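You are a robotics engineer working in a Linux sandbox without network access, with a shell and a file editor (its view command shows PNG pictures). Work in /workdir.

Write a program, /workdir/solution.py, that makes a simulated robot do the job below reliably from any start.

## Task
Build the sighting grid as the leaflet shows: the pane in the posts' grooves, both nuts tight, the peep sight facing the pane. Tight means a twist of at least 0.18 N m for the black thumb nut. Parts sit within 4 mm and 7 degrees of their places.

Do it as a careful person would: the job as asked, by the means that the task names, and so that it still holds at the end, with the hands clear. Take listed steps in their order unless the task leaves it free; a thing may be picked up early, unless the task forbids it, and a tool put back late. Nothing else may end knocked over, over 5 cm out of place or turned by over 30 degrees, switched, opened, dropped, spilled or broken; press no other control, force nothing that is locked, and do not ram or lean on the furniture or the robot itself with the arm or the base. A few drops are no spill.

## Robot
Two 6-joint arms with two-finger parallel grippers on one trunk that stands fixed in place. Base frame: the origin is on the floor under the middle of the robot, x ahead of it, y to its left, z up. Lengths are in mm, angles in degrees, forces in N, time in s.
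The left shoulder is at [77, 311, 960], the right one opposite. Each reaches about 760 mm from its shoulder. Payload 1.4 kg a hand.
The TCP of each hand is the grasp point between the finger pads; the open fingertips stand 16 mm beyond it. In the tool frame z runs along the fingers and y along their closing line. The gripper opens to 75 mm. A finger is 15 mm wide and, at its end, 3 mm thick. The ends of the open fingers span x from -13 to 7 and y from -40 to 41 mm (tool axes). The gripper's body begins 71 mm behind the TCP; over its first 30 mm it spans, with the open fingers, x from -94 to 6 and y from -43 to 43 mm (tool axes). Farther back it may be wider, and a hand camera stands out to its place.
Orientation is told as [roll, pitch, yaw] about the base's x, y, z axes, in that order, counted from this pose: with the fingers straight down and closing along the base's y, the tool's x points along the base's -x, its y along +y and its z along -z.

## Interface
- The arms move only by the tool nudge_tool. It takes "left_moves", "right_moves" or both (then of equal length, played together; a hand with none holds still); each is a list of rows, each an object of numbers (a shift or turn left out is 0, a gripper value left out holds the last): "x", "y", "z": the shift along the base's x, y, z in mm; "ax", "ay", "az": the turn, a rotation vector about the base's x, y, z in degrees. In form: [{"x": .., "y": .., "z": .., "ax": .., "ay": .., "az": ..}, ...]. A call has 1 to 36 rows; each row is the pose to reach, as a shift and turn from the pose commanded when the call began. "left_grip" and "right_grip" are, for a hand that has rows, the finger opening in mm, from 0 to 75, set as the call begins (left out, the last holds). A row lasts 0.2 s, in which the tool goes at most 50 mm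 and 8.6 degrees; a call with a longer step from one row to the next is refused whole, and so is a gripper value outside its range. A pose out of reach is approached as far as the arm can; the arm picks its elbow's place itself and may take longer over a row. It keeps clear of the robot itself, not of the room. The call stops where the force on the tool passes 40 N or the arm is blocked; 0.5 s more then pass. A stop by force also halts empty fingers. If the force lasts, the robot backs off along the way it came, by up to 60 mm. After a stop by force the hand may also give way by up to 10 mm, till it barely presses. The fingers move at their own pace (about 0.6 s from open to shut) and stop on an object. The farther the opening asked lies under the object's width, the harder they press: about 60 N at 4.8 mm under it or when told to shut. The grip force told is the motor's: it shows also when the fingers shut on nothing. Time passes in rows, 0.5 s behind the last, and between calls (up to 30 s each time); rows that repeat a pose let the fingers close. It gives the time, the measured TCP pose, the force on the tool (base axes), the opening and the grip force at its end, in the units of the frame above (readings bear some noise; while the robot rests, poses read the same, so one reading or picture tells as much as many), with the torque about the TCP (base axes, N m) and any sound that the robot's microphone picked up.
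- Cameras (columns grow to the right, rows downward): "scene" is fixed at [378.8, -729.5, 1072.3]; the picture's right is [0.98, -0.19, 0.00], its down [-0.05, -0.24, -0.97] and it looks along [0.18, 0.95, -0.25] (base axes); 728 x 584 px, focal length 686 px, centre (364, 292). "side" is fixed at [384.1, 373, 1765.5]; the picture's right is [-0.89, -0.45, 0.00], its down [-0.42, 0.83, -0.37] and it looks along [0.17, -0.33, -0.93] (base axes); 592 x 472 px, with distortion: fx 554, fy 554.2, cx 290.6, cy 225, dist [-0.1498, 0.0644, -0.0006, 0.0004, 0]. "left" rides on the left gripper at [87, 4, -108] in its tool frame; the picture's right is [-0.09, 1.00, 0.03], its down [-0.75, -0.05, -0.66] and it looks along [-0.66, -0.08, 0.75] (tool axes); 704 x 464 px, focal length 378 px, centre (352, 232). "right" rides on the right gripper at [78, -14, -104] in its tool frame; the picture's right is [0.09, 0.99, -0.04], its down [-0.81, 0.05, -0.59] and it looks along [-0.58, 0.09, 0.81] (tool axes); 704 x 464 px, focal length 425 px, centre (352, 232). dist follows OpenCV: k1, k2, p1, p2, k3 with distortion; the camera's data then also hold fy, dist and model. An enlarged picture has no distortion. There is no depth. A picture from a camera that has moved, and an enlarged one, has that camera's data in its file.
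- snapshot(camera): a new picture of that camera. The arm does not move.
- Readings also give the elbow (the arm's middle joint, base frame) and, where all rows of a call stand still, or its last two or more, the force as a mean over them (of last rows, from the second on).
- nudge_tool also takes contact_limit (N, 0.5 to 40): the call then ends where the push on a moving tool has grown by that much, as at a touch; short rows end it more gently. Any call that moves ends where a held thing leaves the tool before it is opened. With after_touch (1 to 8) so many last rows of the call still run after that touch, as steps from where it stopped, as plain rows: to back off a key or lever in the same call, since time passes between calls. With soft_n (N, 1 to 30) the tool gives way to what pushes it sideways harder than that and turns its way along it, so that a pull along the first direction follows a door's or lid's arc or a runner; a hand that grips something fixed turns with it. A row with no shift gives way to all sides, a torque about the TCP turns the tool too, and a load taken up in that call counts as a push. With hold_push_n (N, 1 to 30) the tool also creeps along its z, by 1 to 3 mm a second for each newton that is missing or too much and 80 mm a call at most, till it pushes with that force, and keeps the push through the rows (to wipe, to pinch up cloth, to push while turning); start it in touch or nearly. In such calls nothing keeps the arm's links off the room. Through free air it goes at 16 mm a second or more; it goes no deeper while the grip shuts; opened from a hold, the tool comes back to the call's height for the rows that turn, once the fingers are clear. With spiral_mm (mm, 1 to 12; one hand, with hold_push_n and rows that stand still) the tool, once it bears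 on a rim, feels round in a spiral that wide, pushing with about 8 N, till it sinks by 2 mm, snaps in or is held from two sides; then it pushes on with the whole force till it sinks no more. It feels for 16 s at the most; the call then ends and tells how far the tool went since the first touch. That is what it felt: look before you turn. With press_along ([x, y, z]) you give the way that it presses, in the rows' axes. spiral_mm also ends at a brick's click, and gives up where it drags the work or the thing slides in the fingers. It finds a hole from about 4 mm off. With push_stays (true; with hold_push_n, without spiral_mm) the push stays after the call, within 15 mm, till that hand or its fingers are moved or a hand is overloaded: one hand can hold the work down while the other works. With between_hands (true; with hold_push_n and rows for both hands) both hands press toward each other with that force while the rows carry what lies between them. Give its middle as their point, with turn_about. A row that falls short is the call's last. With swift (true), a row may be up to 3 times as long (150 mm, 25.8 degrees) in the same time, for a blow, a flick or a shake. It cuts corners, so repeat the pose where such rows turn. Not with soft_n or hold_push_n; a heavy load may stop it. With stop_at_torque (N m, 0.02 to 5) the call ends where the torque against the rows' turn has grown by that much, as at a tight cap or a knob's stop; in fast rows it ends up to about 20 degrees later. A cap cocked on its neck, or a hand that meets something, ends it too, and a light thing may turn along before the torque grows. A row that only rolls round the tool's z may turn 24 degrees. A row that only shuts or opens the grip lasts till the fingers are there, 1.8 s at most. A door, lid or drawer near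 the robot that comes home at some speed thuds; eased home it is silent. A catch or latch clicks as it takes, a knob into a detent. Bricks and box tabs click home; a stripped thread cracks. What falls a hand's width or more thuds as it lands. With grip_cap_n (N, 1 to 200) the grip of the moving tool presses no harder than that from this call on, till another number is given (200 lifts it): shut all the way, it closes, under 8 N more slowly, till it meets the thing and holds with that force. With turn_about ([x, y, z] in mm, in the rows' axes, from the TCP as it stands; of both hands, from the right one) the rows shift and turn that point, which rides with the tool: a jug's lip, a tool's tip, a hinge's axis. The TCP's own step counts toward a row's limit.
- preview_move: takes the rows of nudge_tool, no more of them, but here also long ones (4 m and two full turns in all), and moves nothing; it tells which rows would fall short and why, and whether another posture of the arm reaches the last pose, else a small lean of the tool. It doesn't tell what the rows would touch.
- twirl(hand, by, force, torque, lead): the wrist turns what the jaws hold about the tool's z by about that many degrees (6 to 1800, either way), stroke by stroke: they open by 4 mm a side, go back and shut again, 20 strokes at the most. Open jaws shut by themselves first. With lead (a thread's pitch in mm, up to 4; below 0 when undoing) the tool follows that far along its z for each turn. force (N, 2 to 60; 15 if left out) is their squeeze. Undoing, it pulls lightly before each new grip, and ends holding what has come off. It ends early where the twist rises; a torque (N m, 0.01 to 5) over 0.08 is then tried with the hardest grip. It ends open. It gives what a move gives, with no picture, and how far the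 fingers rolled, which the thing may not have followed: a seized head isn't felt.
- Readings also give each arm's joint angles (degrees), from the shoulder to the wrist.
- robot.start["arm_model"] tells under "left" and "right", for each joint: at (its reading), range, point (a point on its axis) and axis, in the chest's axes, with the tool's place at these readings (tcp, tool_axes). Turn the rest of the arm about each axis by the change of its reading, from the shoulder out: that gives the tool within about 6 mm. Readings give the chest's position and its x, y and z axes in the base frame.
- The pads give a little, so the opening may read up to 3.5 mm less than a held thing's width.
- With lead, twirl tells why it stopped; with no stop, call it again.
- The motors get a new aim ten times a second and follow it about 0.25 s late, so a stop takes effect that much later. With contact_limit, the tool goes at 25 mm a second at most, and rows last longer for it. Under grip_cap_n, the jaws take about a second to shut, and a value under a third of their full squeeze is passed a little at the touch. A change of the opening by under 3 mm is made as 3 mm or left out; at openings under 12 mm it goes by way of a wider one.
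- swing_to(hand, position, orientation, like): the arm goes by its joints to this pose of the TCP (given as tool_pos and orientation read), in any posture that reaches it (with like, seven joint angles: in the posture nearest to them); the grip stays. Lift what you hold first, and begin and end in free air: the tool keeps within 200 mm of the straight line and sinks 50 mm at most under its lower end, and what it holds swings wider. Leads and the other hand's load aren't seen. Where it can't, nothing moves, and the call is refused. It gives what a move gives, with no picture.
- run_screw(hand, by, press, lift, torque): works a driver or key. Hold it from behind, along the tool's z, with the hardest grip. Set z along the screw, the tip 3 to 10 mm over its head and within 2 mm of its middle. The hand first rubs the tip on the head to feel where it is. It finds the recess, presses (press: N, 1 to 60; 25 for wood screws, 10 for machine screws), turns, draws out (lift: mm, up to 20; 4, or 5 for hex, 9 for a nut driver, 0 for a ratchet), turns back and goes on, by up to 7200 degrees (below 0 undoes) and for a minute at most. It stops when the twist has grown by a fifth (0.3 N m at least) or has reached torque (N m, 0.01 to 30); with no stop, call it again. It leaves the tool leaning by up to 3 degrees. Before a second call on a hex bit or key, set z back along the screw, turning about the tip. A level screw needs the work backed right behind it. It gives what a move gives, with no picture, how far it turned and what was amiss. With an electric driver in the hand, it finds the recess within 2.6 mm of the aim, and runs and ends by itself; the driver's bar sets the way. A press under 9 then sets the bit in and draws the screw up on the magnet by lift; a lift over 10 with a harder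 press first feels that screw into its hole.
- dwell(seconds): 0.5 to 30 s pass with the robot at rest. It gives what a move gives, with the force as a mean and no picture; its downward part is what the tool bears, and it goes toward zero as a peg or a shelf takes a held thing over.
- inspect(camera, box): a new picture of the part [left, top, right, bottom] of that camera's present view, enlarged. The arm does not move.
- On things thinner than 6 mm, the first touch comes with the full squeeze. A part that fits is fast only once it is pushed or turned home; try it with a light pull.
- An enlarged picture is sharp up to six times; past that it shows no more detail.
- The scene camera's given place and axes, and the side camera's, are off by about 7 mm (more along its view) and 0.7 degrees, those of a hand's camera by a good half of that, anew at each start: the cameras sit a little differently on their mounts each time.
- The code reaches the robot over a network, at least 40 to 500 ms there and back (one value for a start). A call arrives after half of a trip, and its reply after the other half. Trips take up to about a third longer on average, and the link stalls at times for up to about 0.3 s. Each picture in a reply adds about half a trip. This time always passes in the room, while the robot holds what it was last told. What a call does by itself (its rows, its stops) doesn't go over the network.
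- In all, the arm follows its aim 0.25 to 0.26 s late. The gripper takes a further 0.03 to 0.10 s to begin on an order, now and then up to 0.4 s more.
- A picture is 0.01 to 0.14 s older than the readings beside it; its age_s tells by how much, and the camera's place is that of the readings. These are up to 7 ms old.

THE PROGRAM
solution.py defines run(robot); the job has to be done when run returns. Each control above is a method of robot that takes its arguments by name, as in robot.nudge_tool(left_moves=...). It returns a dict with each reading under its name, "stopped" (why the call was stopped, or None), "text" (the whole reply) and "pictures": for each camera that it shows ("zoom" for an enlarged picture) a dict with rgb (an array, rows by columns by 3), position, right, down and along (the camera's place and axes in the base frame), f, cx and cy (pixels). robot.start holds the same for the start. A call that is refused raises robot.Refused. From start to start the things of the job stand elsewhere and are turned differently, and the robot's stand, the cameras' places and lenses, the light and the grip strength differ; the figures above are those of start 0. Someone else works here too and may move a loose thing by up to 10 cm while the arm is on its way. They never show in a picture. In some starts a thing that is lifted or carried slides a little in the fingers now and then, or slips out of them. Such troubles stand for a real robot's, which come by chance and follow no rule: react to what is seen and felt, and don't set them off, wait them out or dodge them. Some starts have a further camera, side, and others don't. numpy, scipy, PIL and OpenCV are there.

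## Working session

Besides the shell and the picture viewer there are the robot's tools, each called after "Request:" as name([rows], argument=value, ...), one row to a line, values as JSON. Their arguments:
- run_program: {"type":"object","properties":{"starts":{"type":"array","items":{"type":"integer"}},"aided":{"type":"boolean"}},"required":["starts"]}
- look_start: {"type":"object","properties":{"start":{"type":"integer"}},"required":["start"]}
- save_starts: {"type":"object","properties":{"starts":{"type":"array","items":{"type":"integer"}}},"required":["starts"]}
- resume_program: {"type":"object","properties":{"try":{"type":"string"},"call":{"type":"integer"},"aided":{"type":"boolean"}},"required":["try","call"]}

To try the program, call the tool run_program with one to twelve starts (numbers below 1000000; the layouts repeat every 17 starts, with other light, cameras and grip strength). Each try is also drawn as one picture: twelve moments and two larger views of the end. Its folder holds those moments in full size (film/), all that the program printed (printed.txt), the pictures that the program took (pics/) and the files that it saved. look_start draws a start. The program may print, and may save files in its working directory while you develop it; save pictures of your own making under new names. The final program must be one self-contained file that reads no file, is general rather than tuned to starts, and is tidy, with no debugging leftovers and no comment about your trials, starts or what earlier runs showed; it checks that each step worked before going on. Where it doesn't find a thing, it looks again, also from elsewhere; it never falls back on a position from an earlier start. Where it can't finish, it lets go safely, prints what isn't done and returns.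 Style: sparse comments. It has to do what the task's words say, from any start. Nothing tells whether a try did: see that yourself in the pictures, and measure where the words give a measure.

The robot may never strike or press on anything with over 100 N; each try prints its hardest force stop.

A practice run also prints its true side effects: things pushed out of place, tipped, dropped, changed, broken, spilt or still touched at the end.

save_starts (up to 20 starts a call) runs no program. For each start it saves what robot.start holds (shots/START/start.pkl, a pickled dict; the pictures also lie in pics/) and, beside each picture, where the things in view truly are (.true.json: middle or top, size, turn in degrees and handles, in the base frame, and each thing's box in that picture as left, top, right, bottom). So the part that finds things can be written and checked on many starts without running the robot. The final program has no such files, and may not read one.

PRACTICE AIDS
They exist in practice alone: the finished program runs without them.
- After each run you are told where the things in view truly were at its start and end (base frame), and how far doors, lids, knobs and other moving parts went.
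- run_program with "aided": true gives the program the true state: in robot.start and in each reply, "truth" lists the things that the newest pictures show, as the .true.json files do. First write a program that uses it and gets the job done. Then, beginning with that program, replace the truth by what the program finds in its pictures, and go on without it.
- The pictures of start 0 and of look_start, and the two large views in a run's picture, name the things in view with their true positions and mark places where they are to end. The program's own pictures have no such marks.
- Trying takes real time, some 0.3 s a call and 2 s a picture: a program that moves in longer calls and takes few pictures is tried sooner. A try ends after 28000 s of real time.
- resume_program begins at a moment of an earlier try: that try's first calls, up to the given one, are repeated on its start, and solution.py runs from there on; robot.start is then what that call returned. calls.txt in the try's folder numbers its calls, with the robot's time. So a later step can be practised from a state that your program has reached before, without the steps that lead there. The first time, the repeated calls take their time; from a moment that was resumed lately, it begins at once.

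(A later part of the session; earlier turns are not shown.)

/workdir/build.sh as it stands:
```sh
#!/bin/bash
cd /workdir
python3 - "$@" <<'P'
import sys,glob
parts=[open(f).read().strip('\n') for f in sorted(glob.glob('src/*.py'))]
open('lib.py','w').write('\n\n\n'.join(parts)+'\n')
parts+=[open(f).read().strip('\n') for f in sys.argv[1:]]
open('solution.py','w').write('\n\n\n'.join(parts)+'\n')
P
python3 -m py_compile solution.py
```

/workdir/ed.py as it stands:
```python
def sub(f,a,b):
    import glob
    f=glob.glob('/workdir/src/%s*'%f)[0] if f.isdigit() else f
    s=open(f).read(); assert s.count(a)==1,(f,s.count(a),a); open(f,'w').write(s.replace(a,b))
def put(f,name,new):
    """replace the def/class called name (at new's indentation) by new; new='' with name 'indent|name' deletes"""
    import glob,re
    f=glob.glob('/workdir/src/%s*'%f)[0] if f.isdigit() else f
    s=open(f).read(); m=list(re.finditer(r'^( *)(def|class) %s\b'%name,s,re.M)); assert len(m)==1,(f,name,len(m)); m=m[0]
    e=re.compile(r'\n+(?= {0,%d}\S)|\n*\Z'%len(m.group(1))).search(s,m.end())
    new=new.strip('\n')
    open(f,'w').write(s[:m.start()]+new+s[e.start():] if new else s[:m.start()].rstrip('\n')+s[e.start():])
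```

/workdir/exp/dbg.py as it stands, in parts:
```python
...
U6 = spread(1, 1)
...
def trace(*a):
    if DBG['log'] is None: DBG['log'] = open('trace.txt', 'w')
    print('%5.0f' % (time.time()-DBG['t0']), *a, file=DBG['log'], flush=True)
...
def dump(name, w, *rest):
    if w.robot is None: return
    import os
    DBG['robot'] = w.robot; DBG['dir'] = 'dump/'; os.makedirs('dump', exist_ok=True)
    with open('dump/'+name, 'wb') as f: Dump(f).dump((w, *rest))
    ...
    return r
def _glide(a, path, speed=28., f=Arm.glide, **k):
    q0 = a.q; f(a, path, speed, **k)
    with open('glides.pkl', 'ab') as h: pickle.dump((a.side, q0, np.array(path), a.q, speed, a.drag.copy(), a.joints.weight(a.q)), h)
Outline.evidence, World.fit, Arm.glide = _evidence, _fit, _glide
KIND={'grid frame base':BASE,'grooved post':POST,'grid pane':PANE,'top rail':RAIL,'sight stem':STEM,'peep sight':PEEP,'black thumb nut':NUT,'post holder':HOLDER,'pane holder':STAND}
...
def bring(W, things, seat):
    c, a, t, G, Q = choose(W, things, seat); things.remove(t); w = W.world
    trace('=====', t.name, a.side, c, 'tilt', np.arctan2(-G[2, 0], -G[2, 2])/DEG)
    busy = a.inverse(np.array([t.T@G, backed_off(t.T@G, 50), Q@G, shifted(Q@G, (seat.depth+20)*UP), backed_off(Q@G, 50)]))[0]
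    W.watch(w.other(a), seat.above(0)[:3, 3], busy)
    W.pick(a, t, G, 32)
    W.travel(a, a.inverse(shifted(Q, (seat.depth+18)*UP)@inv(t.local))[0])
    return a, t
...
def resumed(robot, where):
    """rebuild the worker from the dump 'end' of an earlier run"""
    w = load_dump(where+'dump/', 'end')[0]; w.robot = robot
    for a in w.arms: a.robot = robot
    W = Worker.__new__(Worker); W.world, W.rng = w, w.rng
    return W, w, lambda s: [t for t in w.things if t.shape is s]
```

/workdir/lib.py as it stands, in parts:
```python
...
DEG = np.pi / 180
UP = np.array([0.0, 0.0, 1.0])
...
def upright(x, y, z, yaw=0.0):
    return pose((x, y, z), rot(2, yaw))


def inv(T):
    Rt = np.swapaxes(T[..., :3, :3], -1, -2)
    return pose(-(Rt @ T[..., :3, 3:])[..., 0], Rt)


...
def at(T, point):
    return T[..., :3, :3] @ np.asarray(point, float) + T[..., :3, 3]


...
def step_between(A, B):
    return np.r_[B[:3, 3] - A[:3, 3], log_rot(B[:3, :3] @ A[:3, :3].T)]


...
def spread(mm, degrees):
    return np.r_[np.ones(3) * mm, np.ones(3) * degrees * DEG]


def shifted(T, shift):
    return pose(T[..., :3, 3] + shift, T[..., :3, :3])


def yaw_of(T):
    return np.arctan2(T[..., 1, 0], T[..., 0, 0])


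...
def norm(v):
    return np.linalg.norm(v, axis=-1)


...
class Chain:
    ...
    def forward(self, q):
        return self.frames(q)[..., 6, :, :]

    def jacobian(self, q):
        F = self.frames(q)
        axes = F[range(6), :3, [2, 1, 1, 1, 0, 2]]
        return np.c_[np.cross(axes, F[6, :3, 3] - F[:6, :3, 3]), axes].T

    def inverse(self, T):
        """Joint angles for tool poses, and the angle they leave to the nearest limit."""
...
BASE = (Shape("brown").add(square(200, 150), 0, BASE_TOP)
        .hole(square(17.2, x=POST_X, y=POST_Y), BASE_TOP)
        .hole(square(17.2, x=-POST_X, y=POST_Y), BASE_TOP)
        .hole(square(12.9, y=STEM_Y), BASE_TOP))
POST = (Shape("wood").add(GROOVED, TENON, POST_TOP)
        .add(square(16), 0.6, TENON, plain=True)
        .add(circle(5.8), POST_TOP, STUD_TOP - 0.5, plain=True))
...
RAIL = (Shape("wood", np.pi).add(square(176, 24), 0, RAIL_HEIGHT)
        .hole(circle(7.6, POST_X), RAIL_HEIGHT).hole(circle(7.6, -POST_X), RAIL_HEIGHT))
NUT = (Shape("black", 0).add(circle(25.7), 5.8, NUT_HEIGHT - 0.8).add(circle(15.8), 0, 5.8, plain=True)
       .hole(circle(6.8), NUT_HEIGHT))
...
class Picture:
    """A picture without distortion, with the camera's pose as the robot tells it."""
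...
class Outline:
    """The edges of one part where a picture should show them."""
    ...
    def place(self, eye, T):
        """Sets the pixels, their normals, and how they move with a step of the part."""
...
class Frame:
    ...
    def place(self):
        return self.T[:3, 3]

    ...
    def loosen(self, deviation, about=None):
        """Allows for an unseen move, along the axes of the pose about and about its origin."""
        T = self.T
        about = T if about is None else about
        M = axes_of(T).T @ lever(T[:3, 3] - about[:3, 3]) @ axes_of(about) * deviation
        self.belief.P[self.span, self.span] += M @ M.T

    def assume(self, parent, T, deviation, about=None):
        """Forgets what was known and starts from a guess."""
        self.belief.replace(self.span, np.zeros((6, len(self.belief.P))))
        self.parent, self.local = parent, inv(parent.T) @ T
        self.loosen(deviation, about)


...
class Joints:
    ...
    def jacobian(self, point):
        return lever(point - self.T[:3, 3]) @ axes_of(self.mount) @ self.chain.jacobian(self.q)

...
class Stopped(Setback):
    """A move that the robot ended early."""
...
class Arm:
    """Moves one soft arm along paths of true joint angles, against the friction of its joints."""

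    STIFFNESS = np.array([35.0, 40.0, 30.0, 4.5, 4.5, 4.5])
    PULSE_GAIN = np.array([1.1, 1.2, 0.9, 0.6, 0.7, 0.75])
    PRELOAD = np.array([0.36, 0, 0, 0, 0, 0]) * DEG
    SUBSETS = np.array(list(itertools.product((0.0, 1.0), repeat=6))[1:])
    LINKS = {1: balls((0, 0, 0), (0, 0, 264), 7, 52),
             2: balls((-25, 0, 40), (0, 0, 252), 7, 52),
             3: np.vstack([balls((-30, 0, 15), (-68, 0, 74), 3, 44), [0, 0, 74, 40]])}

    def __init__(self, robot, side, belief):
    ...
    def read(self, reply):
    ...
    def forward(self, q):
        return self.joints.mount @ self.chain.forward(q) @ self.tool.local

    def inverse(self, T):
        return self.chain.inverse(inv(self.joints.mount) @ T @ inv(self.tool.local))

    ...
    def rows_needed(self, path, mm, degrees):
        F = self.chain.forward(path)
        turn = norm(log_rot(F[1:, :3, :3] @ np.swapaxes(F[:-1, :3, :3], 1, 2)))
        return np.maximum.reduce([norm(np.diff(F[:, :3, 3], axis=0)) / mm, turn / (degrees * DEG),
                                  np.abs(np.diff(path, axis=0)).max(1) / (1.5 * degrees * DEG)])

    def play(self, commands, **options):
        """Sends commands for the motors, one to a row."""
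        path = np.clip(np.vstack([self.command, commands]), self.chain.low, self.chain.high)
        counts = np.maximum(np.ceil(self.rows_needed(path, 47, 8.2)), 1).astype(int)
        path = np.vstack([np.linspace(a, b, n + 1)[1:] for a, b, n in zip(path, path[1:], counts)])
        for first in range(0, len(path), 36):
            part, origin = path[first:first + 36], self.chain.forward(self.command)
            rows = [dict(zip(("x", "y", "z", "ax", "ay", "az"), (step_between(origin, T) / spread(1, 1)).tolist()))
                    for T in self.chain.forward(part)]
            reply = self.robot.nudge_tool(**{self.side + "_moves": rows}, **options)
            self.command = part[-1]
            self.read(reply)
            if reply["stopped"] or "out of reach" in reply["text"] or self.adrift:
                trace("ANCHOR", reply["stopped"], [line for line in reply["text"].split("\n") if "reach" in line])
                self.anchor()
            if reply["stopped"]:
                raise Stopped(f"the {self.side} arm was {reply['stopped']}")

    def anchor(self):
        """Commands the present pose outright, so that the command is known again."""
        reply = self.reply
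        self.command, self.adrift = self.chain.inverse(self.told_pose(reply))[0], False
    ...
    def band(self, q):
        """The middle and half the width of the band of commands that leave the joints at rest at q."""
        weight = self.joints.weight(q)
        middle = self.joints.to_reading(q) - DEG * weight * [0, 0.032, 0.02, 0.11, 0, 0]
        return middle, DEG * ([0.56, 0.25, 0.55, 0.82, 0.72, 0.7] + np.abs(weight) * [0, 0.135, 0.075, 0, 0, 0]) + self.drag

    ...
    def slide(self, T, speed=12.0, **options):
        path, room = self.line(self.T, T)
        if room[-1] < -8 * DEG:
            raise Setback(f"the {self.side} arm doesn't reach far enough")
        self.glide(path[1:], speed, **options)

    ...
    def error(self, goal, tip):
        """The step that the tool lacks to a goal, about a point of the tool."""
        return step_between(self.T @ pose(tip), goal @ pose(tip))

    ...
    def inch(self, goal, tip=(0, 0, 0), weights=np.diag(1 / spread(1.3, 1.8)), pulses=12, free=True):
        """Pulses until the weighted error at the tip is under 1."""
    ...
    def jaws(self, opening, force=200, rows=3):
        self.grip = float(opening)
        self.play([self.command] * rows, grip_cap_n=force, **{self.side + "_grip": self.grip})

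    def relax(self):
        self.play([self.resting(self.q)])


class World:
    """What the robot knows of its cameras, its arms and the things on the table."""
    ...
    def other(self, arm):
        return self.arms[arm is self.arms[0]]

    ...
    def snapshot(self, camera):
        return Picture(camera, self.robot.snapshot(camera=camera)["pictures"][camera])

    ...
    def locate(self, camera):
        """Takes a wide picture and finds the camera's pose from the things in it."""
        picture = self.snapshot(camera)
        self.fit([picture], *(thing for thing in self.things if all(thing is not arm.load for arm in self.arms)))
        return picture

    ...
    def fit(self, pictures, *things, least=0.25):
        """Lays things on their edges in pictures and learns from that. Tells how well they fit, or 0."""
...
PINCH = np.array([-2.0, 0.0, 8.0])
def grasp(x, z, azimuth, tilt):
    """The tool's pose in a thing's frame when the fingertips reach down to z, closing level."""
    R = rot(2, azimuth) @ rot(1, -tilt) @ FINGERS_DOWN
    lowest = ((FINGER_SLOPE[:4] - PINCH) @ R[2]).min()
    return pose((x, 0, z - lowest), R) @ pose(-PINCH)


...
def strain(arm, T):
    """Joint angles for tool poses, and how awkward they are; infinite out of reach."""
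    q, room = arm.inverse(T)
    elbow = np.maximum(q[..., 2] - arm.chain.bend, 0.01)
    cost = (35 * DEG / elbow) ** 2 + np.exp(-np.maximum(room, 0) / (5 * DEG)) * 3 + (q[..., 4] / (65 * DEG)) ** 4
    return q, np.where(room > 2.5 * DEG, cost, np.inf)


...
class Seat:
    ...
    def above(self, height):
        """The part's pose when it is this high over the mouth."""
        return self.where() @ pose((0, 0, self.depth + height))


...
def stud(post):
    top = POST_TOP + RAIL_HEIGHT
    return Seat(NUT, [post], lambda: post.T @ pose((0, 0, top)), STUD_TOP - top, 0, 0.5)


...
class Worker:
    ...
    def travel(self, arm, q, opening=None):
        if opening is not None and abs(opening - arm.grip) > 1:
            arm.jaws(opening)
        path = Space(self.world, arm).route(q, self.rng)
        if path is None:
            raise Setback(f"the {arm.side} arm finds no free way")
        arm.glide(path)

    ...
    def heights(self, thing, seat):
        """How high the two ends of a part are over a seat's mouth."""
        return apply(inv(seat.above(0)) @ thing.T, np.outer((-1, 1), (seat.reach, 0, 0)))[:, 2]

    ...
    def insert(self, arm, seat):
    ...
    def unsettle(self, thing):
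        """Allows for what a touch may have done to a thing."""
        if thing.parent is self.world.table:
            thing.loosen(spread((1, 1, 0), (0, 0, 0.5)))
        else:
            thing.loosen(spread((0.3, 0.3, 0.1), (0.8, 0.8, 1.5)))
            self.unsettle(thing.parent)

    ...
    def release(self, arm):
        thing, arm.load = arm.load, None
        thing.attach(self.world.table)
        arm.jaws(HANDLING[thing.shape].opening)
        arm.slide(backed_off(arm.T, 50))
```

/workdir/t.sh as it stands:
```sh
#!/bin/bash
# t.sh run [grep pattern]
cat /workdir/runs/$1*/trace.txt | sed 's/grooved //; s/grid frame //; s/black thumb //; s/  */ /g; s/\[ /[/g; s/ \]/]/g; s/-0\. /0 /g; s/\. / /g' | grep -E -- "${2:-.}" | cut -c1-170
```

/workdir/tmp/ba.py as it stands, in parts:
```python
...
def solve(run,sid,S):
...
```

Request:
resume_program(try="024_start1", call=312, aided=true)

```text
start 1: the program ran to its end; ended at 781 s after 214 calls; force stops 0; side effects: none; picture: runs/027_start1/film.png
truly, at the start (base frame, mm): grid frame base middle [432.0, 0.0, 746.0], turned -97.0 degrees; grooved post middle [365.0, 156.0, 818.0], turned 165.0 degrees; grooved post middle [427.0, 152.0, 818.0], turned 9.0 degrees; grid pane middle [448.0, -192.0, 793.0], turned -16.0 degrees; top rail middle [263.0, -72.0, 743.0], turned -90.0 degrees; sight stem middle [257.0, 134.0, 762.0], turned 79.0 degrees; peep sight middle [230.0, 59.0, 757.0], turned -57.0 degrees; black thumb nut middle [342.0, -300.0, 743.0], turned 54.0 degrees; black thumb nut middle [228.0, -233.0, 743.0], turned -17.0 degrees; post holder middle [427.0, 152.0, 746.0], turned -93.0 degrees; pane holder middle [448.0, -190.0, 747.0], turned -106.0 degrees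; wooden palm middle [454.0, 304.0, 783.0], turned -126.0 degrees; thick thumb middle [280.0, 362.0, 763.0], turned -73.0 degrees; brass column middle [451.0, -377.0, 812.0], turned -85.0 degrees; prism arm middle [257.0, -380.0, 750.0], turned -130.0 degrees; column holder middle [451.0, -377.0, 749.0], turned -85.0 degrees
truly, at the end (base frame, mm): grid frame base middle [417.0, 0.0, 746.0], turned -108.0 degrees; grooved post middle [485.0, 55.0, 819.0], turned -108.0 degrees; grooved post middle [439.0, -85.0, 819.0], turned 69.0 degrees; grid pane middle [463.0, -14.0, 811.0], turned 72.0 degrees; top rail middle [461.0, -14.0, 875.0], turned -108.0 degrees; sight stem middle [368.0, 17.0, 768.0], turned 161.0 degrees; peep sight middle [368.0, 17.0, 805.0], turned -110.0 degrees; black thumb nut middle [439.0, -85.0, 890.0], turned 139.0 degrees; black thumb nut middle [228.0, -233.0, 743.0], turned -17.0 degrees; pane holder middle [448.0, -191.0, 747.0], turned -106.0 degrees; leaflet middle [670.0, -57.0, 868.0], turned -91.0 degrees; post holder middle [425.0, 153.0, 746.0], turned -93.0 degrees; brass column middle [451.0, -377.0, 812.0], turned -85.0 degrees; column holder middle [451.0, -377.0, 749.0], turned -85.0 degrees; prism arm middle [257.0, -380.0, 750.0], turned -130.0 degrees; wooden palm middle [454.0, 304.0, 783.0], turned -126.0 degrees
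```

```bash
cd /workdir && ./t.sh 027 | grep -v " fit"; tail -1 runs/027*/trace.txt
```

```text
 2 ===== nut right 0.7070574629447801 tilt 35.0
 13 at grasp [0.22 -0.85 0.54 0.03 -0.09 0.11]
 14 opening 25.1 24.9
 17 in hand [0.13 0.07 -0.05 -0.13 -1.77 0.12] 25.1
 26 aim 1.5806168735183848 [0.07 0.79 0.67 0.66 -0.32 0.01] doubt [0.15 0.13 0.13 0.31 0.32 0.9]
 32 aim 0.9107909127972358 [-0.26 0.33 0.42 0.29 -0.25 0.] doubt [0.09 0.09 0.07 0.23 0.24 0.87]
 32 lower [2.6 2.6] [-0.65 0.15 -2.6 0.14 0.12 0.]
 33 lower [-0.75 -0.75] [0.2 0.29 0.75 0.35 -0.31 -0.]
 35 lower [-1.2 -1.2] [0.29 0.11 1.2 0.34 -0.39 -0.]
 37 lower [-1.93 -1.93] [0.26 0.15 1.93 0.38 -0.44 -0.]
 40 entered [-7.67 -7.67]
 43 seen [-7.77 -7.77] [-0.15 0.39 -7.77 0.79 -1.39 91.37]
 45 0 50
 45 5 110
 45 10 230
 45 15 205
 45 20 195
 45 25 185
 45 30 180
 45 35 175
 45 40 175
 45 45 170
 45 50 165
 45 55 165
 58 turned 25.1 25.1 [2.54 -0.72 -0.56 -0.15 -0.19 -0.26] [0.01, 0.03, -0.03] []
 63 seen 0 -8.15 [('rail', [480.0, -7.0, 875.0], -98.0), (' nut', [470.0, -79.0, 896.0], 54.0), (' nut', [228.0, -233.0, 743.0], -17.0)]
 74 turned 25.1 25.1 [1.7 1.7 -1.09 0.55 0.14 -0.17] [-0.09, -0.03, 0.01] []
 79 seen 1 -8.47 [('rail', [480.0, -5.0, 875.0], -98.0), (' nut', [470.0, -79.0, 895.0], -65.0), (' nut', [228.0, -233.0, 743.0], -17.0)]
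 91 turned 25.1 25.1 [1.63 1.55 -4.09 0.64 0.26 -0.26] [-0.13, 0.06, -0.01] []
 96 seen 2 -8.88 [('rail', [480.0, -5.0, 875.0], -98.0), (' nut', [470.0, -79.0, 895.0], 177.0), (' nut', [228.0, -233.0, 743.0], -17.0)]
 107 turned 25.3 25.3 [2.3 2.01 -1.37 0.78 -0.05 -0.2] [-0.14, -0.03, 0.0] []
 112 seen 3 -9.4 [('rail', [480.0, -5.0, 875.0], -98.0), (' nut', [470.0, -79.0, 895.0], 58.0), (' nut', [228.0, -233.0, 743.0], -17.0)]
 122 turned 25.3 25.3 [0.58 3.36 -1.49 0.77 0.36 -0.18] [-0.07, -0.02, 0.0] []
 126 seen 4 -9.76 [('rail', [480.0, -5.0, 875.0], -98.0), (' nut', [470.0, -79.0, 894.0], -60.0), (' nut', [228.0, -233.0, 743.0], -17.0)]
 135 turned 25.3 25.3 [1 2.07 -0.83 0.66 0.21 0.09] [-0.07, -0.02, -0.02] []
 139 seen 5 -10.18 [('rail', [480.0, -5.0, 875.0], -98.0), (' nut', [470.0, -79.0, 894.0], -179.0), (' nut', [228.0, -233.0, 743.0], -17.0)]
 149 turned 25.3 25.3 [1.86 2.16 -1.58 0.62 -0.04 -0.13] [-0.09, 0.01, 0.02] []
 154 seen 6 -10.06 [('rail', [480.0, -5.0, 875.0], -98.0), (' nut', [470.0, -79.0, 894.0], 62.0), (' nut', [228.0, -233.0, 743.0], -17.0)]
 163 turned 25.3 25.3 [1.98 1.41 0.64 0.57 -0.08 -0.12] [-0.04, 0.01, 0.04] []
 168 seen 7 -10.39 [('rail', [479.0, -6.0, 875.0], -98.0), (' nut', [470.0, -79.0, 893.0], -57.0), (' nut', [228.0, -233.0, 743.0], -17.0)]
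 178 turned 25.3 25.3 [1.47 1.98 -3.49 0.44 0.11 -0.04] [-0.08, 0.08, 0.02] []
 182 seen 8 -10.63 [('rail', [479.0, -6.0, 875.0], -98.0), (' nut', [470.0, -79.0, 893.0], -175.0), (' nut', [228.0, -233.0, 743.0], -17.0)]
 192 turned 25.3 25.3 [0.96 2.41 -3.19 0.6 0.28 -0.15] [-0.11, 0.05, 0.01] []
 196 seen 9 -11.04 [('rail', [479.0, -6.0, 875.0], -98.0), (' nut', [470.0, -79.0, 893.0], 67.0), (' nut', [228.0, -233.0, 743.0], -17.0)]
 205 turned 25.3 25.3 [0.8 1.91 -0.25 0.87 0.2 -0.23] [-0.11, 0.02, 0.0] []
 210 seen 10 -11.3 [('rail', [479.0, -5.0, 875.0], -98.0), (' nut', [470.0, -79.0, 893.0], -51.0), (' nut', [228.0, -233.0, 743.0], -17.0)]
 220 turned 25.3 25.1 [0.43 2.1 -1.44 0.74 0.41 -0.03] [-0.09, -0.03, 0.0] []
 224 seen 11 -11.58 [('rail', [479.0, -5.0, 875.0], -97.0), (' nut', [470.0, -79.0, 892.0], -169.0), (' nut', [228.0, -233.0, 743.0], -17.0)]
 236 turned 25.1 25.1 [0.71 1.58 0.44 0.49 -0.04 -0.01] [-0.03, 0.0, -0.01] []
 240 seen 12 -11.86 [('rail', [479.0, -6.0, 875.0], -97.0), (' nut', [470.0, -79.0, 892.0], 73.0), (' nut', [228.0, -233.0, 743.0], -17.0)]
 252 turned 25.1 24.8 [0.13 1.95 0.14 0.57 0.18 -0.09] [-0.12, 0.02, 0.01] []
 256 seen 13 -12.14 [('rail', [479.0, -6.0, 875.0], -97.0), (' nut', [470.0, -79.0, 892.0], -46.0), (' nut', [228.0, -233.0, 743.0], -17.0)]
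 268 turned 24.8 24.8 [0.23 3.18 -3.21 0.7 0.35 0.04] [-0.08, 0.03, 0.01] []
 273 seen 14 -12.47 [('rail', [479.0, -5.0, 875.0], -97.0), (' nut', [470.0, -79.0, 891.0], -165.0), (' nut', [228.0, -233.0, 743.0], -17.0)]
 285 turned 24.8 24.8 [0.9 3.31 -0.95 0.83 0.25 -0.05] [-0.06, 0.04, 0.01] []
 289 seen 15 -12.79 [('rail', [479.0, -5.0, 875.0], -97.0), (' nut', [470.0, -79.0, 891.0], 75.0), (' nut', [228.0, -233.0, 743.0], -17.0)]
 301 turned 24.8 24.8 [1.01 2.66 -1.55 0.83 0.21 -0.06] [-0.09, -0.01, 0.05] []
 307 seen 16 -13.1 [('rail', [479.0, -5.0, 875.0], -98.0), (' nut', [470.0, -80.0, 891.0], -42.0), (' nut', [228.0, -233.0, 743.0], -17.0)]
 320 turned 24.8 24.8 [0.81 2.83 -1.87 0.89 0.29 -0.1] [-0.13, -0.02, 0.04] []
 324 seen 17 -13.39 [('rail', [479.0, -5.0, 875.0], -98.0), (' nut', [470.0, -79.0, 890.0], -161.0), (' nut', [228.0, -233.0, 743.0], -17.0)]
 338 turned 24.8 25.1 [3.48 3.91 -2.79 0.87 -0.29 -0.62] [-0.03, 0.09, 0.07] []
 345 seen 18 -13.35 [('rail', [475.0, -9.0, 875.0], -100.0), (' nut', [463.0, -82.0, 890.0], 160.0), (' nut', [228.0, -233.0, 743.0], -17.0)]
 359 ANCHOR stopped in row 20 (right hand): the held thing left the tool; the commanded pose is now the measured one []
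 360 the right arm was stopped in row 20 (right hand): the held thing left the tool; the commanded pose is now the measured one
 360 turned 24.8 0.0 [-7.02 7.33 -7.05 1.23 2.02 -5.61] [0.03, 0.05, -0.01] []
 367 seen 19 -13.24 [('rail', [471.0, -8.0, 875.0], -102.0), (' nut', [456.0, -81.0, 890.0], 157.0), (' nut', [228.0, -233.0, 743.0], -17.0)]
 380 turned 24.8 25.1 [1.79 2.14 -0.75 0.47 0 -0.48] [-0.08, 0.04, 0.13] []
 384 seen 20 -13.26 [('rail', [470.0, -9.0, 875.0], -103.0), (' nut', [454.0, -82.0, 890.0], 155.0), (' nut', [228.0, -233.0, 743.0], -17.0)]
 397 turned 24.8 25.1 [3.62 4.63 -1.11 1.22 -0.33 -0.68] [-0.09, -0.03, 0.06] []
 403 seen 21 -13.2 [('rail', [465.0, -12.0, 875.0], -105.0), (' nut', [447.0, -84.0, 890.0], 153.0), (' nut', [228.0, -233.0, 743.0], -17.0)]
 419 turned 24.8 25.3 [5.56 3.15 -0.23 1.01 -0.74 -0.94] [0.04, -0.03, 0.09] []
 424 seen 22 -13.3 [('rail', [462.0, -14.0, 875.0], -108.0), (' nut', [440.0, -85.0, 890.0], 141.0), (' nut', [228.0, -233.0, 743.0], -17.0)]
 438 turned 25.3 25.3 [0.27 2.73 -0.69 0.6 0.34 -0.45] [-0.09, -0.02, 0.08] []
 442 seen 23 -13.01 [('rail', [461.0, -14.0, 875.0], -108.0), (' nut', [439.0, -85.0, 890.0], 139.0), (' nut', [228.0, -233.0, 743.0], -17.0)]
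 442 [{'name': 'nut', 'centre': [439.0, -85.0, 890.0], 'size': [26.0, 26.0, 16.0], 'yaw': 139.0, 'tilt': 0, 'foot_top_z': [882.0, 898.0]}, {'name': 'black thumb nut', 'ce
  442 [{'name': 'black thumb nut', 'centre': [439.0, -85.0, 890.0], 'size': [26.0, 26.0, 16.0], 'yaw': 139.0, 'tilt': 0, 'foot_top_z': [882.0, 898.0]}, {'name': 'black thumb nut', 'centre': [228.0, -233.0, 743.0], 'size': [26.0, 26.0, 16.0], 'yaw': -17.0, 'tilt': 0, 'foot_top_z': [735.0, 751.0]}]
```

```bash
cd /workdir
cat > exp/e15.py <<'E'
def run(robot):
    W, w, g = resumed(robot, '/workdir/runs/027_start1/'); B = g(BASE)[0]; o, a = w.arms
    t = max(g(NUT), key=lambda n: n.place[2]); out = []
    def extra(r): return [l for l in r['text'].split('\n') if not l.startswith(('left', 'right_', 'chest', 'clock', 'right joints'))]
    B.assume(w.table, upright(417, 0, 735, -108*DEG), spread((1, 1, 0), (0, 0, 1))); w.locate('left')
    T = upright(*at(B.T, (-70, -50, 22)))@grasp(0, 0, -.8, 35*DEG)
    W.travel(o, o.inverse(shifted(T, 20*UP))[0], 0); o.slide(shifted(T, -3*UP), 5)
    K = np.array([80, 80, 80, 10, 10, 10.]); q0 = o.q
    for F in (0, 4, 8, 12, 16, 20):
        o.play([o.band(q0)[0]+o.joints.jacobian(at(o.T, (-3, 0, 15)))[2]*-F/1000/K]*2)
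        trace('press', F, o.reply['left_ft_force'], (o.command-o.joints.read)/DEG, o.error(T, PINCH)/U6)
    for grip in (10, 15, 25, 40, 60):
        t.loosen(spread((2, 2, .5), (.5, .5, 0))); w.fit([w.snapshot('right')], t)
        mid = yaw_of(inv(t.T)@a.T@inv(grasp(0, 5, 0, 10*DEG)))
        def q(x): return a.inverse(t.T@grasp(0, 4, mid-x*DEG, 10*DEG))[0]
        a.inch(a.forward(q(0)), PINCH); a.jaws(0, grip, 1); trace('grip', grip, a.reply['right_gripper_force'], a.opening)
        for x in (1, 2, 3, 4.5, 6, 8, 10, 13, 16):
            m, h = a.band(q(x)); a.play([m+np.clip((q(x)-q(0))/(.1*DEG), -1, 1)*h]*3); r = a.reply
            tr = robot.snapshot(camera='right')['truth']
            trace(x, r['right_ft_torque'], r['right_ft_force'], ((a.command-a.joints.read)/DEG).round(1), a.opening, [(x['yaw']) for x in tr if x['name'] in ('black thumb nut', 'top rail') and x['centre'][2] > 800], extra(r))
        a.relax(); a.jaws(40)
E
./build.sh exp/dbg.py exp/e15.py; tail -2 runs/027*/calls.txt
```

```text
525 780.6 s snapshot
526 780.7 s inspect
```

Request:
resume_program(try="027_start1", call=526, aided=true)

```text
start 1: the program ran to its end; ended at 973 s after 181 calls; force stops 0; side effects: gf base is still touched; gf nut0 is still touched; picture: runs/028_start1/film.png
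truly, at the start (base frame, mm): grid frame base middle [432.0, 0.0, 746.0], turned -97.0 degrees; grooved post middle [365.0, 156.0, 818.0], turned 165.0 degrees; grooved post middle [427.0, 152.0, 818.0], turned 9.0 degrees; grid pane middle [448.0, -192.0, 793.0], turned -16.0 degrees; top rail middle [263.0, -72.0, 743.0], turned -90.0 degrees; sight stem middle [257.0, 134.0, 762.0], turned 79.0 degrees; peep sight middle [230.0, 59.0, 757.0], turned -57.0 degrees; black thumb nut middle [342.0, -300.0, 743.0], turned 54.0 degrees; black thumb nut middle [228.0, -233.0, 743.0], turned -17.0 degrees; post holder middle [427.0, 152.0, 746.0], turned -93.0 degrees; pane holder middle [448.0, -190.0, 747.0], turned -106.0 degrees; wooden palm middle [454.0, 304.0, 783.0], turned -126.0 degrees; thick thumb middle [280.0, 362.0, 763.0], turned -73.0 degrees; brass column middle [451.0, -377.0, 812.0], turned -85.0 degrees; prism arm middle [257.0, -380.0, 750.0], turned -130.0 degrees; column holder middle [451.0, -377.0, 749.0], turned -85.0 degrees
truly, at the end (base frame, mm): grid frame base middle [423.0, -3.0, 746.0], turned -103.0 degrees; grooved post middle [489.0, 52.0, 825.0], turned -103.0 degrees; grooved post middle [457.0, -93.0, 820.0], turned 76.0 degrees; grid pane middle [473.0, -19.0, 817.0], turned 78.0 degrees; top rail middle [475.0, -26.0, 882.0], turned -102.0 degrees; sight stem middle [373.0, 8.0, 768.0], turned 166.0 degrees; peep sight middle [373.0, 8.0, 805.0], turned -105.0 degrees; black thumb nut middle [461.0, -101.0, 891.0], turned 159.0 degrees; black thumb nut middle [228.0, -233.0, 743.0], turned -17.0 degrees; post holder middle [425.0, 153.0, 746.0], turned -93.0 degrees; pane holder middle [448.0, -191.0, 747.0], turned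 -106.0 degrees; wooden palm middle [454.0, 304.0, 783.0], turned -126.0 degrees; leaflet middle [670.0, -57.0, 868.0], turned -91.0 degrees; thick thumb middle [280.0, 362.0, 763.0], turned -73.0 degrees; brass column middle [451.0, -377.0, 812.0], turned -85.0 degrees; column holder middle [451.0, -377.0, 749.0], turned -85.0 degrees
```

```bash
cd /workdir; ./t.sh 028
```

```text
 402 fit 1 all left base 0.08 post 0.31 post 0.01 pane 0.19 rail 0.07 stem 0.01 ight 0.02 nut 0.11 lder 0.61 lder 0.68
 409 press 0 [0.2, 0.8, 0.8] [0.12 -0.21 -0.1 -0.05 0.07 0.05] [-1.61 3.98 -1.84 0.19 1.39 0.16]
 410 press 4 [1.0, 0.4, 1.6] [0.09 0.9 0.68 2.36 -0.25 -0.07] [-1.57 3.75 -2.03 0.14 1.36 0.26]
 412 press 8 [2.3, 0.3, 6.3] [0.16 2.01 1.38 4.84 -0.27 -0.18] [-0.72 3.32 -1.44 -0.2 1.37 0.34]
 413 press 12 [1.9, -0.3, 9.2] [0.12 3.07 2.13 7.22 -0.46 -0.22] [-0.2 2.37 -0.69 -0.37 1.19 0.28]
 415 press 16 [0.7, 0.0, 13.1] [0.11 4.14 2.82 9.41 -0.62 -0.29] [1.11 1.12 0.46 -0.69 0.92 0.28]
 416 press 20 [0.8, 0.3, 18.4] [0.06 5.19 3.27 11.69 -0.81 -0.44] [2.88 -0.9 2.17 -1.01 0.65 0.3]
 416 fit 2 b nut ri:77/0.32 [9.1 5.6 0.5 -0.6 0.1 1.]
 421 ANCHOR None ['right hand out of reach, approached as far as the arm can: row 1 (row 1: joint 6 at its end (1 is at the shoulder); short by 6.0 mm and 8.0 degrees)']
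 457 grip 10 34.0 0.0
 459 1 [0.07, 0.09, 0.07] [0.6, 1.1, -0.6] [-0.7 0.2 -0.5 0.9 1.9 0.5] 0.0 [-102.0, 158.0] []
 461 2 [0.05, 0.1, 0.08] [-0.1, 1.4, 0.1] [-0.8 0.1 -0.4 0.9 1.9 0.7] 0.0 [-102.0, 158.0] []
 463 3 [0.05, 0.08, 0.1] [0.6, 1.6, 0.2] [-0.9 0.1 -0.3 0.9 1.9 0.6] 0.0 [-102.0, 158.0] []
 465 4.5 [0.05, 0.06, 0.08] [-0.4, 2.3, 0.0] [-1 0 -0.2 0.9 1.9 0.7] 0.0 [-102.0, 158.0] []
 467 6 [0.03, 0.1, 0.11] [2.1, 2.3, 0.7] [-1.1 -0.1 0 0.9 2 0.7] 0.0 [-102.0, 158.0] []
 469 8 [0.03, 0.12, 0.1] [0.4, 2.4, 0.0] [-1.1 -0.2 0.2 0.8 1.9 0.7] 0.0 [-102.0, 158.0] []
 471 10 [0.06, 0.09, 0.1] [2.1, 3.3, 1.0] [-1 -0.3 0.4 0.9 2 0.5] 0.0 [-102.0, 158.0] []
 473 13 [0.03, 0.08, 0.12] [4.9, 5.2, 1.1] [-1 -0.4 0.4 0.9 1.9 0.8] 0.0 [-102.0, 158.0] []
 475 16 [0.02, 0.03, 0.08] [0.9, 2.2, 0.2] [-0.9 -0.6 0.5 0.8 2.2 0.7] 0.0 [-102.0, 158.0] []
 480 fit 3 b nut ri:69/0.01 [0 0 0 0 0 0.]
 515 grip 15 38.3 0.0
 517 1 [0.0, 0.03, 0.1] [0.4, 1.0, 0.2] [-0.8 0.2 -0.3 0.1 1.1 0.7] 0.0 [-102.0, 158.0] []
 520 2 [0.09, 0.0, 0.09] [-0.2, -0.2, 0.0] [-0.7 0.1 -0.2 0 1.2 0.8] 0.0 [-102.0, 158.0] []
 522 3 [0.05, 0.02, 0.11] [-4.3, 0.0, -0.6] [-0.7 0.1 -0.1 -0.1 1.2 0.7] 0.0 [-102.0, 158.0] []
 525 4.5 [0.06, -0.02, 0.07] [-1.5, 1.2, 0.7] [-0.8 0 0 -0.2 1.2 0.7] 0.0 [-102.0, 158.0] []
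 527 6 [0.04, 0.08, 0.05] [-0.5, 0.5, 0.6] [-0.8 0 0.1 -0.4 1.1 0.5] 0.0 [-102.0, 158.0] []
 529 8 [0.01, 0.09, 0.08] [2.1, 2.2, 1.6] [-0.8 -0.1 0.2 -0.5 1 0.5] 0.0 [-102.0, 158.0] []
 532 10 [0.11, 0.07, 0.08] [0.1, 0.5, -0.3] [-0.7 -0.1 0.4 -0.5 1.2 0.6] 0.0 [-102.0, 158.0] []
 534 13 [0.03, 0.09, 0.07] [3.7, 2.9, 1.5] [-0.8 -0.2 0.6 -0.5 1 0.4] 0.0 [-102.0, 158.0] []
 536 16 [0.03, 0.09, 0.08] [2.2, 3.1, 1.3] [-0.7 -0.3 0.6 -0.7 1.1 0.5] 0.0 [-102.0, 158.0] []
 540 fit 4 b nut ri:61/0.00 [0 0 0 0 0 0.]
 576 grip 25 12.8 0.0
 578 1 [0.01, 0.09, 0.07] [-0.1, -0.2, 0.8] [-0.7 0.2 -0.2 -0.6 1 0.5] 0.0 [-103.0, 158.0] []
 581 2 [0.05, 0.1, 0.13] [-1.6, 0.3, 0.3] [-0.7 0.2 -0.1 -0.8 1.1 0.6] 0.0 [-102.0, 158.0] []
 583 3 [0.03, 0.08, 0.05] [-2.7, -0.4, -0.8] [-0.7 0.2 -0.1 -0.9 1.2 0.8] 0.0 [-102.0, 158.0] []
 585 4.5 [0.04, 0.12, 0.05] [-2.1, 0.0, 0.0] [-0.6 0.2 0 -1 1.4 0.5] 0.0 [-102.0, 158.0] []
 587 6 [-0.01, 0.12, 0.08] [2.1, 2.1, 1.4] [-0.7 0.2 0.1 -0.6 1.2 0.4] 0.0 [-102.0, 158.0] []
 589 8 [0.01, 0.11, 0.09] [0.8, 1.6, 2.3] [-0.7 0.1 0.1 -0.6 1.4 0.7] 0.0 [-102.0, 158.0] []
 592 10 [0.04, 0.11, 0.06] [-0.3, 0.6, 0.1] [-0.7 0.1 0.2 -0.7 1.3 0.7] 0.0 [-102.0, 158.0] []
 594 13 [-0.01, 0.12, 0.1] [0.8, 1.4, 0.0] [-0.7 0.1 0.3 -0.7 1.3 0.5] 0.0 [-102.0, 158.0] []
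 596 16 [0.04, 0.1, 0.09] [0.7, 1.6, 0.8] [-0.8 0.1 0.4 -0.6 1.3 0.7] 0.0 [-102.0, 158.0] []
 599 fit 5 b nut ri:63/0.02 [0 0 0 0 0 0.]
 633 grip 40 38.1 0.0
 635 1 [0.01, 0.1, 0.06] [0.4, 0.7, -0.3] [-0.6 0.3 -0.1 -0.2 1.3 0.5] 0.0 [-102.0, 158.0] []
 637 2 [0.0, 0.14, 0.09] [-0.4, 1.4, 1.0] [-0.8 0.3 -0.1 -0.3 1.2 0.5] 0.0 [-102.0, 158.0] []
 640 3 [0.06, 0.06, 0.09] [-1.1, 0.9, 0.5] [-0.8 0.3 -0.1 -0.4 1.1 0.7] 0.0 [-102.0, 159.0] []
 642 4.5 [0.05, 0.06, 0.12] [-2.2, 0.3, 0.4] [-0.8 0.3 -0.1 -0.4 1.2 0.5] 0.0 [-102.0, 159.0] []
 644 6 [0.07, 0.07, 0.1] [-1.5, 0.2, 0.7] [-0.8 0.3 -0.1 -0.4 1.2 0.6] 0.0 [-102.0, 159.0] []
 646 8 [0.02, 0.14, 0.08] [-1.9, 0.3, 0.1] [-0.7 0.3 0 -0.4 1.3 0.6] 0.0 [-102.0, 159.0] []
 648 10 [0.04, 0.08, 0.08] [-0.7, 0.8, 0.3] [-0.8 0.3 0 -0.3 1.2 0.5] 0.0 [-102.0, 159.0] []
 650 13 [0.04, 0.04, 0.09] [-0.4, 0.8, -0.1] [-0.8 0.3 0 0 1.4 0.6] 0.0 [-102.0, 159.0] []
 652 16 [0.05, 0.05, 0.1] [1.3, 2.9, 0.8] [-0.8 0.3 -0.1 0.6 1.4 0.6] 0.0 [-102.0, 159.0] []
 656 fit 6 b nut ri:45/0.52 [12.5 -15.5 0.2 1.1 1.3 0.]
 691 grip 60 38.3 0.0
 693 1 [0.05, 0.1, 0.1] [-3.6, 0.0, -0.8] [-0.9 0.9 -0.5 0.4 2.6 0.4] 0.0 [-102.0, 159.0] []
 695 2 [0.09, 0.1, 0.06] [-0.3, 2.3, 1.2] [-1.1 0.9 -0.5 0.5 2.6 0.4] 0.0 [-102.0, 159.0] []
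 697 3 [0.06, 0.05, 0.07] [-4.3, 1.3, -0.3] [-1.1 0.9 -0.5 0.7 2.7 0.6] 0.0 [-102.0, 159.0] []
 699 4.5 [0.15, 0.04, 0.09] [-4.4, 0.5, -1.1] [-1.1 0.9 -0.5 0.9 2.9 0.3] 0.0 [-102.0, 159.0] []
 701 6 [0.12, 0.0, 0.07] [-5.6, 0.0, -0.3] [-1 0.9 -0.6 0.9 3.1 0.3] 0.0 [-102.0, 159.0] []
 703 8 [0.15, 0.02, 0.09] [-4.9, -0.3, -2.0] [-1.1 1 -0.6 0.9 2.9 0.3] 0.0 [-102.0, 159.0] []
 705 10 [0.11, 0.08, 0.08] [-3.5, 1.9, -0.6] [-1.1 0.9 -0.4 0.7 3 0.3] 0.0 [-102.0, 159.0] []
 707 13 [0.11, 0.01, 0.12] [-3.0, 1.7, 0.5] [-1.2 0.9 -0.5 0.8 2.9 0.4] 0.0 [-102.0, 159.0] []
 709 16 [0.11, 0.0, 0.12] [-7.2, -0.3, -1.6] [-1.2 0.9 -0.4 0.7 3 0.2] 0.0 [-102.0, 159.0] []
```

```bash
cd /workdir && python3 - <<'E'
from ed import *
sub('50','np.array([35.0, 40.0, 30.0, 4.5, 4.5, 4.5])','np.array([80.0, 80.0, 80.0, 10.0, 10.0, 10.0])')
put('50','play','''
    def play(self, commands, **options):
        """Sends commands for the motors, one to a row."""
        path = np.clip(np.vstack([self.command, commands]), self.chain.low + DEG, self.chain.high - DEG)
        path[0] = self.command
        counts = np.maximum(np.ceil(self.rows_needed(path, 47, 24 if "swift" in options else 8.4)), 1).astype(int)
        path = np.vstack([np.linspace(a, b, n + 1)[1:] for a, b, n in zip(path, path[1:], counts)])
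        for first in range(0, len(path), 36):
            part, origin = path[first:first + 36], self.chain.forward(self.command)
            rows = [dict(zip(("x", "y", "z", "ax", "ay", "az"), (step_between(origin, T) / spread(1, 1)).tolist()))
                    for T in self.chain.forward(part)]
            reply = self.robot.nudge_tool(**{self.side + "_moves": rows}, **options)
            self.command = part[-1]
            self.read(reply)
            if reply["stopped"] or "out of reach" in reply["text"] or self.adrift:
                trace("ANCHOR", reply["stopped"], [line for line in reply["text"].split("\\n") if "reach" in line])
                self.anchor()
            if reply["stopped"]:
                raise Stopped(f"the {self.side} arm was {reply['stopped']}")
''')
put('50','resting','')
put('50','glide','''
    def glide(self, path, speed=28.0, turn=6.5, wait=0, settle=2, **options):
        """Follows a path at speed mm and turn degrees a row, leading each joint by what it would trail."""
        path = np.vstack([self.q, path])
        path = np.vstack([np.linspace(a, b, 2 + int(norm(b - a) / 0.1))[:-1] for a, b in zip(path, path[1:])] + [path[-1]])
        way = np.r_[0, np.cumsum(self.rows_needed(path, speed, min(turn, speed / 2.5)) + 1e-9)]
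        count = int(way[-1] + 2.5)
        pace = np.minimum(np.minimum(2 * np.arange(count) + 2, count - np.arange(count)), 4)
        marks = np.r_[0, np.cumsum(pace)] * way[-1] / pace.sum()
        path = np.stack([np.interp(marks, way, column) for column in path.T], 1)
        commands, lead = [self.command] * wait, np.zeros(6)
        for q, step in zip(path[1:], np.diff(path, axis=0)):
            middle, half = self.band(q)
            lead = np.clip(lead + step / (0.1 * DEG), -1, 1)
            commands.append(middle + lead * half + step * [0.1, 0.1, 0.1, 0.5, 0.5, 0.5])
        self.play(commands + [middle + lead * half] * settle + [middle + self.PRELOAD], **options)
        self.bias *= 0.3
''')
put('50','jaws','''
    def gripping(self, opening, force=200):
        """The options that set the fingers as a move begins."""
        self.grip = float(opening)
        return {"grip_cap_n": force, self.side + "_grip": self.grip}

    def jaws(self, opening, force=200):
        self.play([self.command] * 2, **self.gripping(opening, force))

    def push(self, wrench, point):
        """Bears on what the tool touches with a force (N) and torque (N m) about a point."""
        J = self.joints.jacobian(point) / spread(1000, 1 / DEG)[:, None]
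        middle, half = self.band(self.q)
        way = np.linalg.solve(J, wrench)
        lead = np.clip(8 * way / np.abs(way).max(), -0.9, 0.9)
        self.play([middle + lead * half + wrench @ J / self.STIFFNESS] * 2)
''')
put('50','relax','''
    def relax(self):
        self.play([self.band(self.q)[0] + self.PRELOAD])
''')
sub('exp/dbg.py','''def _glide(a, path, speed=28., f=Arm.glide, **k):
    q0 = a.q; f(a, path, speed, **k)''','''def _glide(a, path, speed=28., *r, f=Arm.glide, **k):
    q0 = a.q; f(a, path, speed, *r, **k)''')
sub('exp/dbg.py','''Outline.evidence, World.fit, Arm.glide = _evidence, _fit, _glide''','''def _read(a, r, f=Arm.read):
    x = [l for l in r.get('text', '').split('\\n') if l and not l.startswith(('left_', 'right_', 'chest', 'clock', 'right joints', 'left joints'))]
    if x and r is not getattr(a, 'reply', r): trace('TEXT', x)
    f(a, r)
Outline.evidence, World.fit, Arm.glide, Arm.read = _evidence, _fit, _glide, _read''')
E
cat > exp/e13.py <<'E'
def run(robot):
    W, w, g = resumed(robot, '/workdir/runs/024_start1/'); B = g(BASE)[0]
    for a in w.arms: a.anchor(); a.drag *= 0
    post = min(g(POST), key=lambda p: p.place[1]); seat = stud(post)
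    a, t = bring(W, g(NUT), seat); o = w.other(a)
    W.insert(a, seat); h = W.heights(t, seat)[0]; W.release(a)
    t.assume(post, seat.above(h), spread((.5, .5, 1), (1, 1, 0)))
    A = np.arange(-180, 360, 5)*DEG; tilt = 30
    T = t.T@np.array([grasp(0, 5, x, tilt*DEG) for x in A]); q, c = strain(a, T); ok = c < 2.2
    lab, n = ndimage.label(ok); A = A[max((np.flatnonzero(lab == k+1) for k in range(n)), key=len)][1:-1]
    GG = np.array([grasp(0, 4.5, x, tilt*DEG) for x in A[::-1]]); trace('arc', len(A)*5)
    def arc(dz=0): return a.inverse(upright(*t.place+dz*UP, yaw_of(t.T))@GG)[0]
    def truth(r): return [(x['name'][-4:], x['centre'], x['yaw']) for x in r['truth'] if x['name'] in ('black thumb nut', 'top rail') and x['centre'][2] > 800]
    W.travel(a, arc(30)[0]); a.slide(a.forward(arc()[0]))
    for k in range(18):
        stop = False
        try: a.glide(arc(-.5)[1:], turn=7.5, wait=5, settle=0, stop_at_torque=.15, **a.gripping(0, 20))
        except Stopped as e: stop = True
        trace('turned', a.opening, a.error(a.forward(arc()[-1]), PINCH)/U6, a.reply[a.side+'_ft_torque'])
        q = arc(1); i = norm(q-a.q).argmin(); j = len(q)//3 if stop else 0
        a.glide(q[j:i+1][::-1] if i >= j else q[i:j+1], 40, 13, wait=3, settle=1, swift=True, **a.gripping(48))
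        trace('back', a.error(a.forward(q[j]), PINCH)/U6, a.reply['clock'])
        t.loosen(spread((.1, .1, .6), (.2, .2, 0))); W.unsettle(post)
        r = robot.snapshot(camera=a.side); p = Picture(a.side, r['pictures'][a.side]); w.fit([p], t, post, g(RAIL)[0])
        trace('seen', k, W.heights(t, seat)[0].round(2), truth(r))
        if stop and k > 8: break
    a.jaws(0, 50); dump('end', w); trace('CLOCK', a.reply['clock'])
    for F in (8, 0):
        for tau in (.1, .2, .3, .3, .4, .4, .5, .5):
            T = a.T; a.push(np.array([0, 0, -F, 0, 0, -tau]), t.middle)
            trace(F, tau, a.reply[a.side+'_ft_torque'], a.reply[a.side+'_ft_force'], (step_between(T, a.T)/U6).round(1), truth(robot.snapshot(camera=a.side)))
        a.relax()
E
./build.sh exp/dbg.py exp/e13.py
```

```text
(no output)
```

Request:
resume_program(try="024_start1", call=312, aided=true)

```text
start 1: the program ran to its end; ended at 608 s after 115 calls; force stops 0; side effects: gf nut0 is still touched; picture: runs/029_start1/film.png
truly, at the start (base frame, mm): grid frame base middle [432.0, 0.0, 746.0], turned -97.0 degrees; grooved post middle [365.0, 156.0, 818.0], turned 165.0 degrees; grooved post middle [427.0, 152.0, 818.0], turned 9.0 degrees; grid pane middle [448.0, -192.0, 793.0], turned -16.0 degrees; top rail middle [263.0, -72.0, 743.0], turned -90.0 degrees; sight stem middle [257.0, 134.0, 762.0], turned 79.0 degrees; peep sight middle [230.0, 59.0, 757.0], turned -57.0 degrees; black thumb nut middle [342.0, -300.0, 743.0], turned 54.0 degrees; black thumb nut middle [228.0, -233.0, 743.0], turned -17.0 degrees; post holder middle [427.0, 152.0, 746.0], turned -93.0 degrees; pane holder middle [448.0, -190.0, 747.0], turned -106.0 degrees; wooden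 palm middle [454.0, 304.0, 783.0], turned -126.0 degrees; thick thumb middle [280.0, 362.0, 763.0], turned -73.0 degrees; brass column middle [451.0, -377.0, 812.0], turned -85.0 degrees; prism arm middle [257.0, -380.0, 750.0], turned -130.0 degrees; column holder middle [451.0, -377.0, 749.0], turned -85.0 degrees
truly, at the end (base frame, mm): grid frame base middle [432.0, 0.0, 746.0], turned -97.0 degrees; grooved post middle [491.0, 67.0, 819.0], turned -98.0 degrees; grooved post middle [471.0, -80.0, 819.0], turned 79.0 degrees; grid pane middle [481.0, -6.0, 811.0], turned 82.0 degrees; top rail middle [482.0, -8.0, 875.0], turned -99.0 degrees; sight stem middle [380.0, 7.0, 768.0], turned 172.0 degrees; peep sight middle [381.0, 7.0, 805.0], turned -99.0 degrees; black thumb nut middle [472.0, -80.0, 890.0], turned 153.0 degrees; black thumb nut middle [228.0, -233.0, 743.0], turned -17.0 degrees; pane holder middle [448.0, -191.0, 747.0], turned -106.0 degrees; leaflet middle [670.0, -57.0, 868.0], turned -91.0 degrees; post holder middle [425.0, 153.0, 746.0], turned -93.0 degrees; brass column middle [451.0, -377.0, 812.0], turned -85.0 degrees; column holder middle [451.0, -377.0, 749.0], turned -85.0 degrees; prism arm middle [257.0, -380.0, 750.0], turned -130.0 degrees; wooden palm middle [454.0, 304.0, 783.0], turned -126.0 degrees
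```

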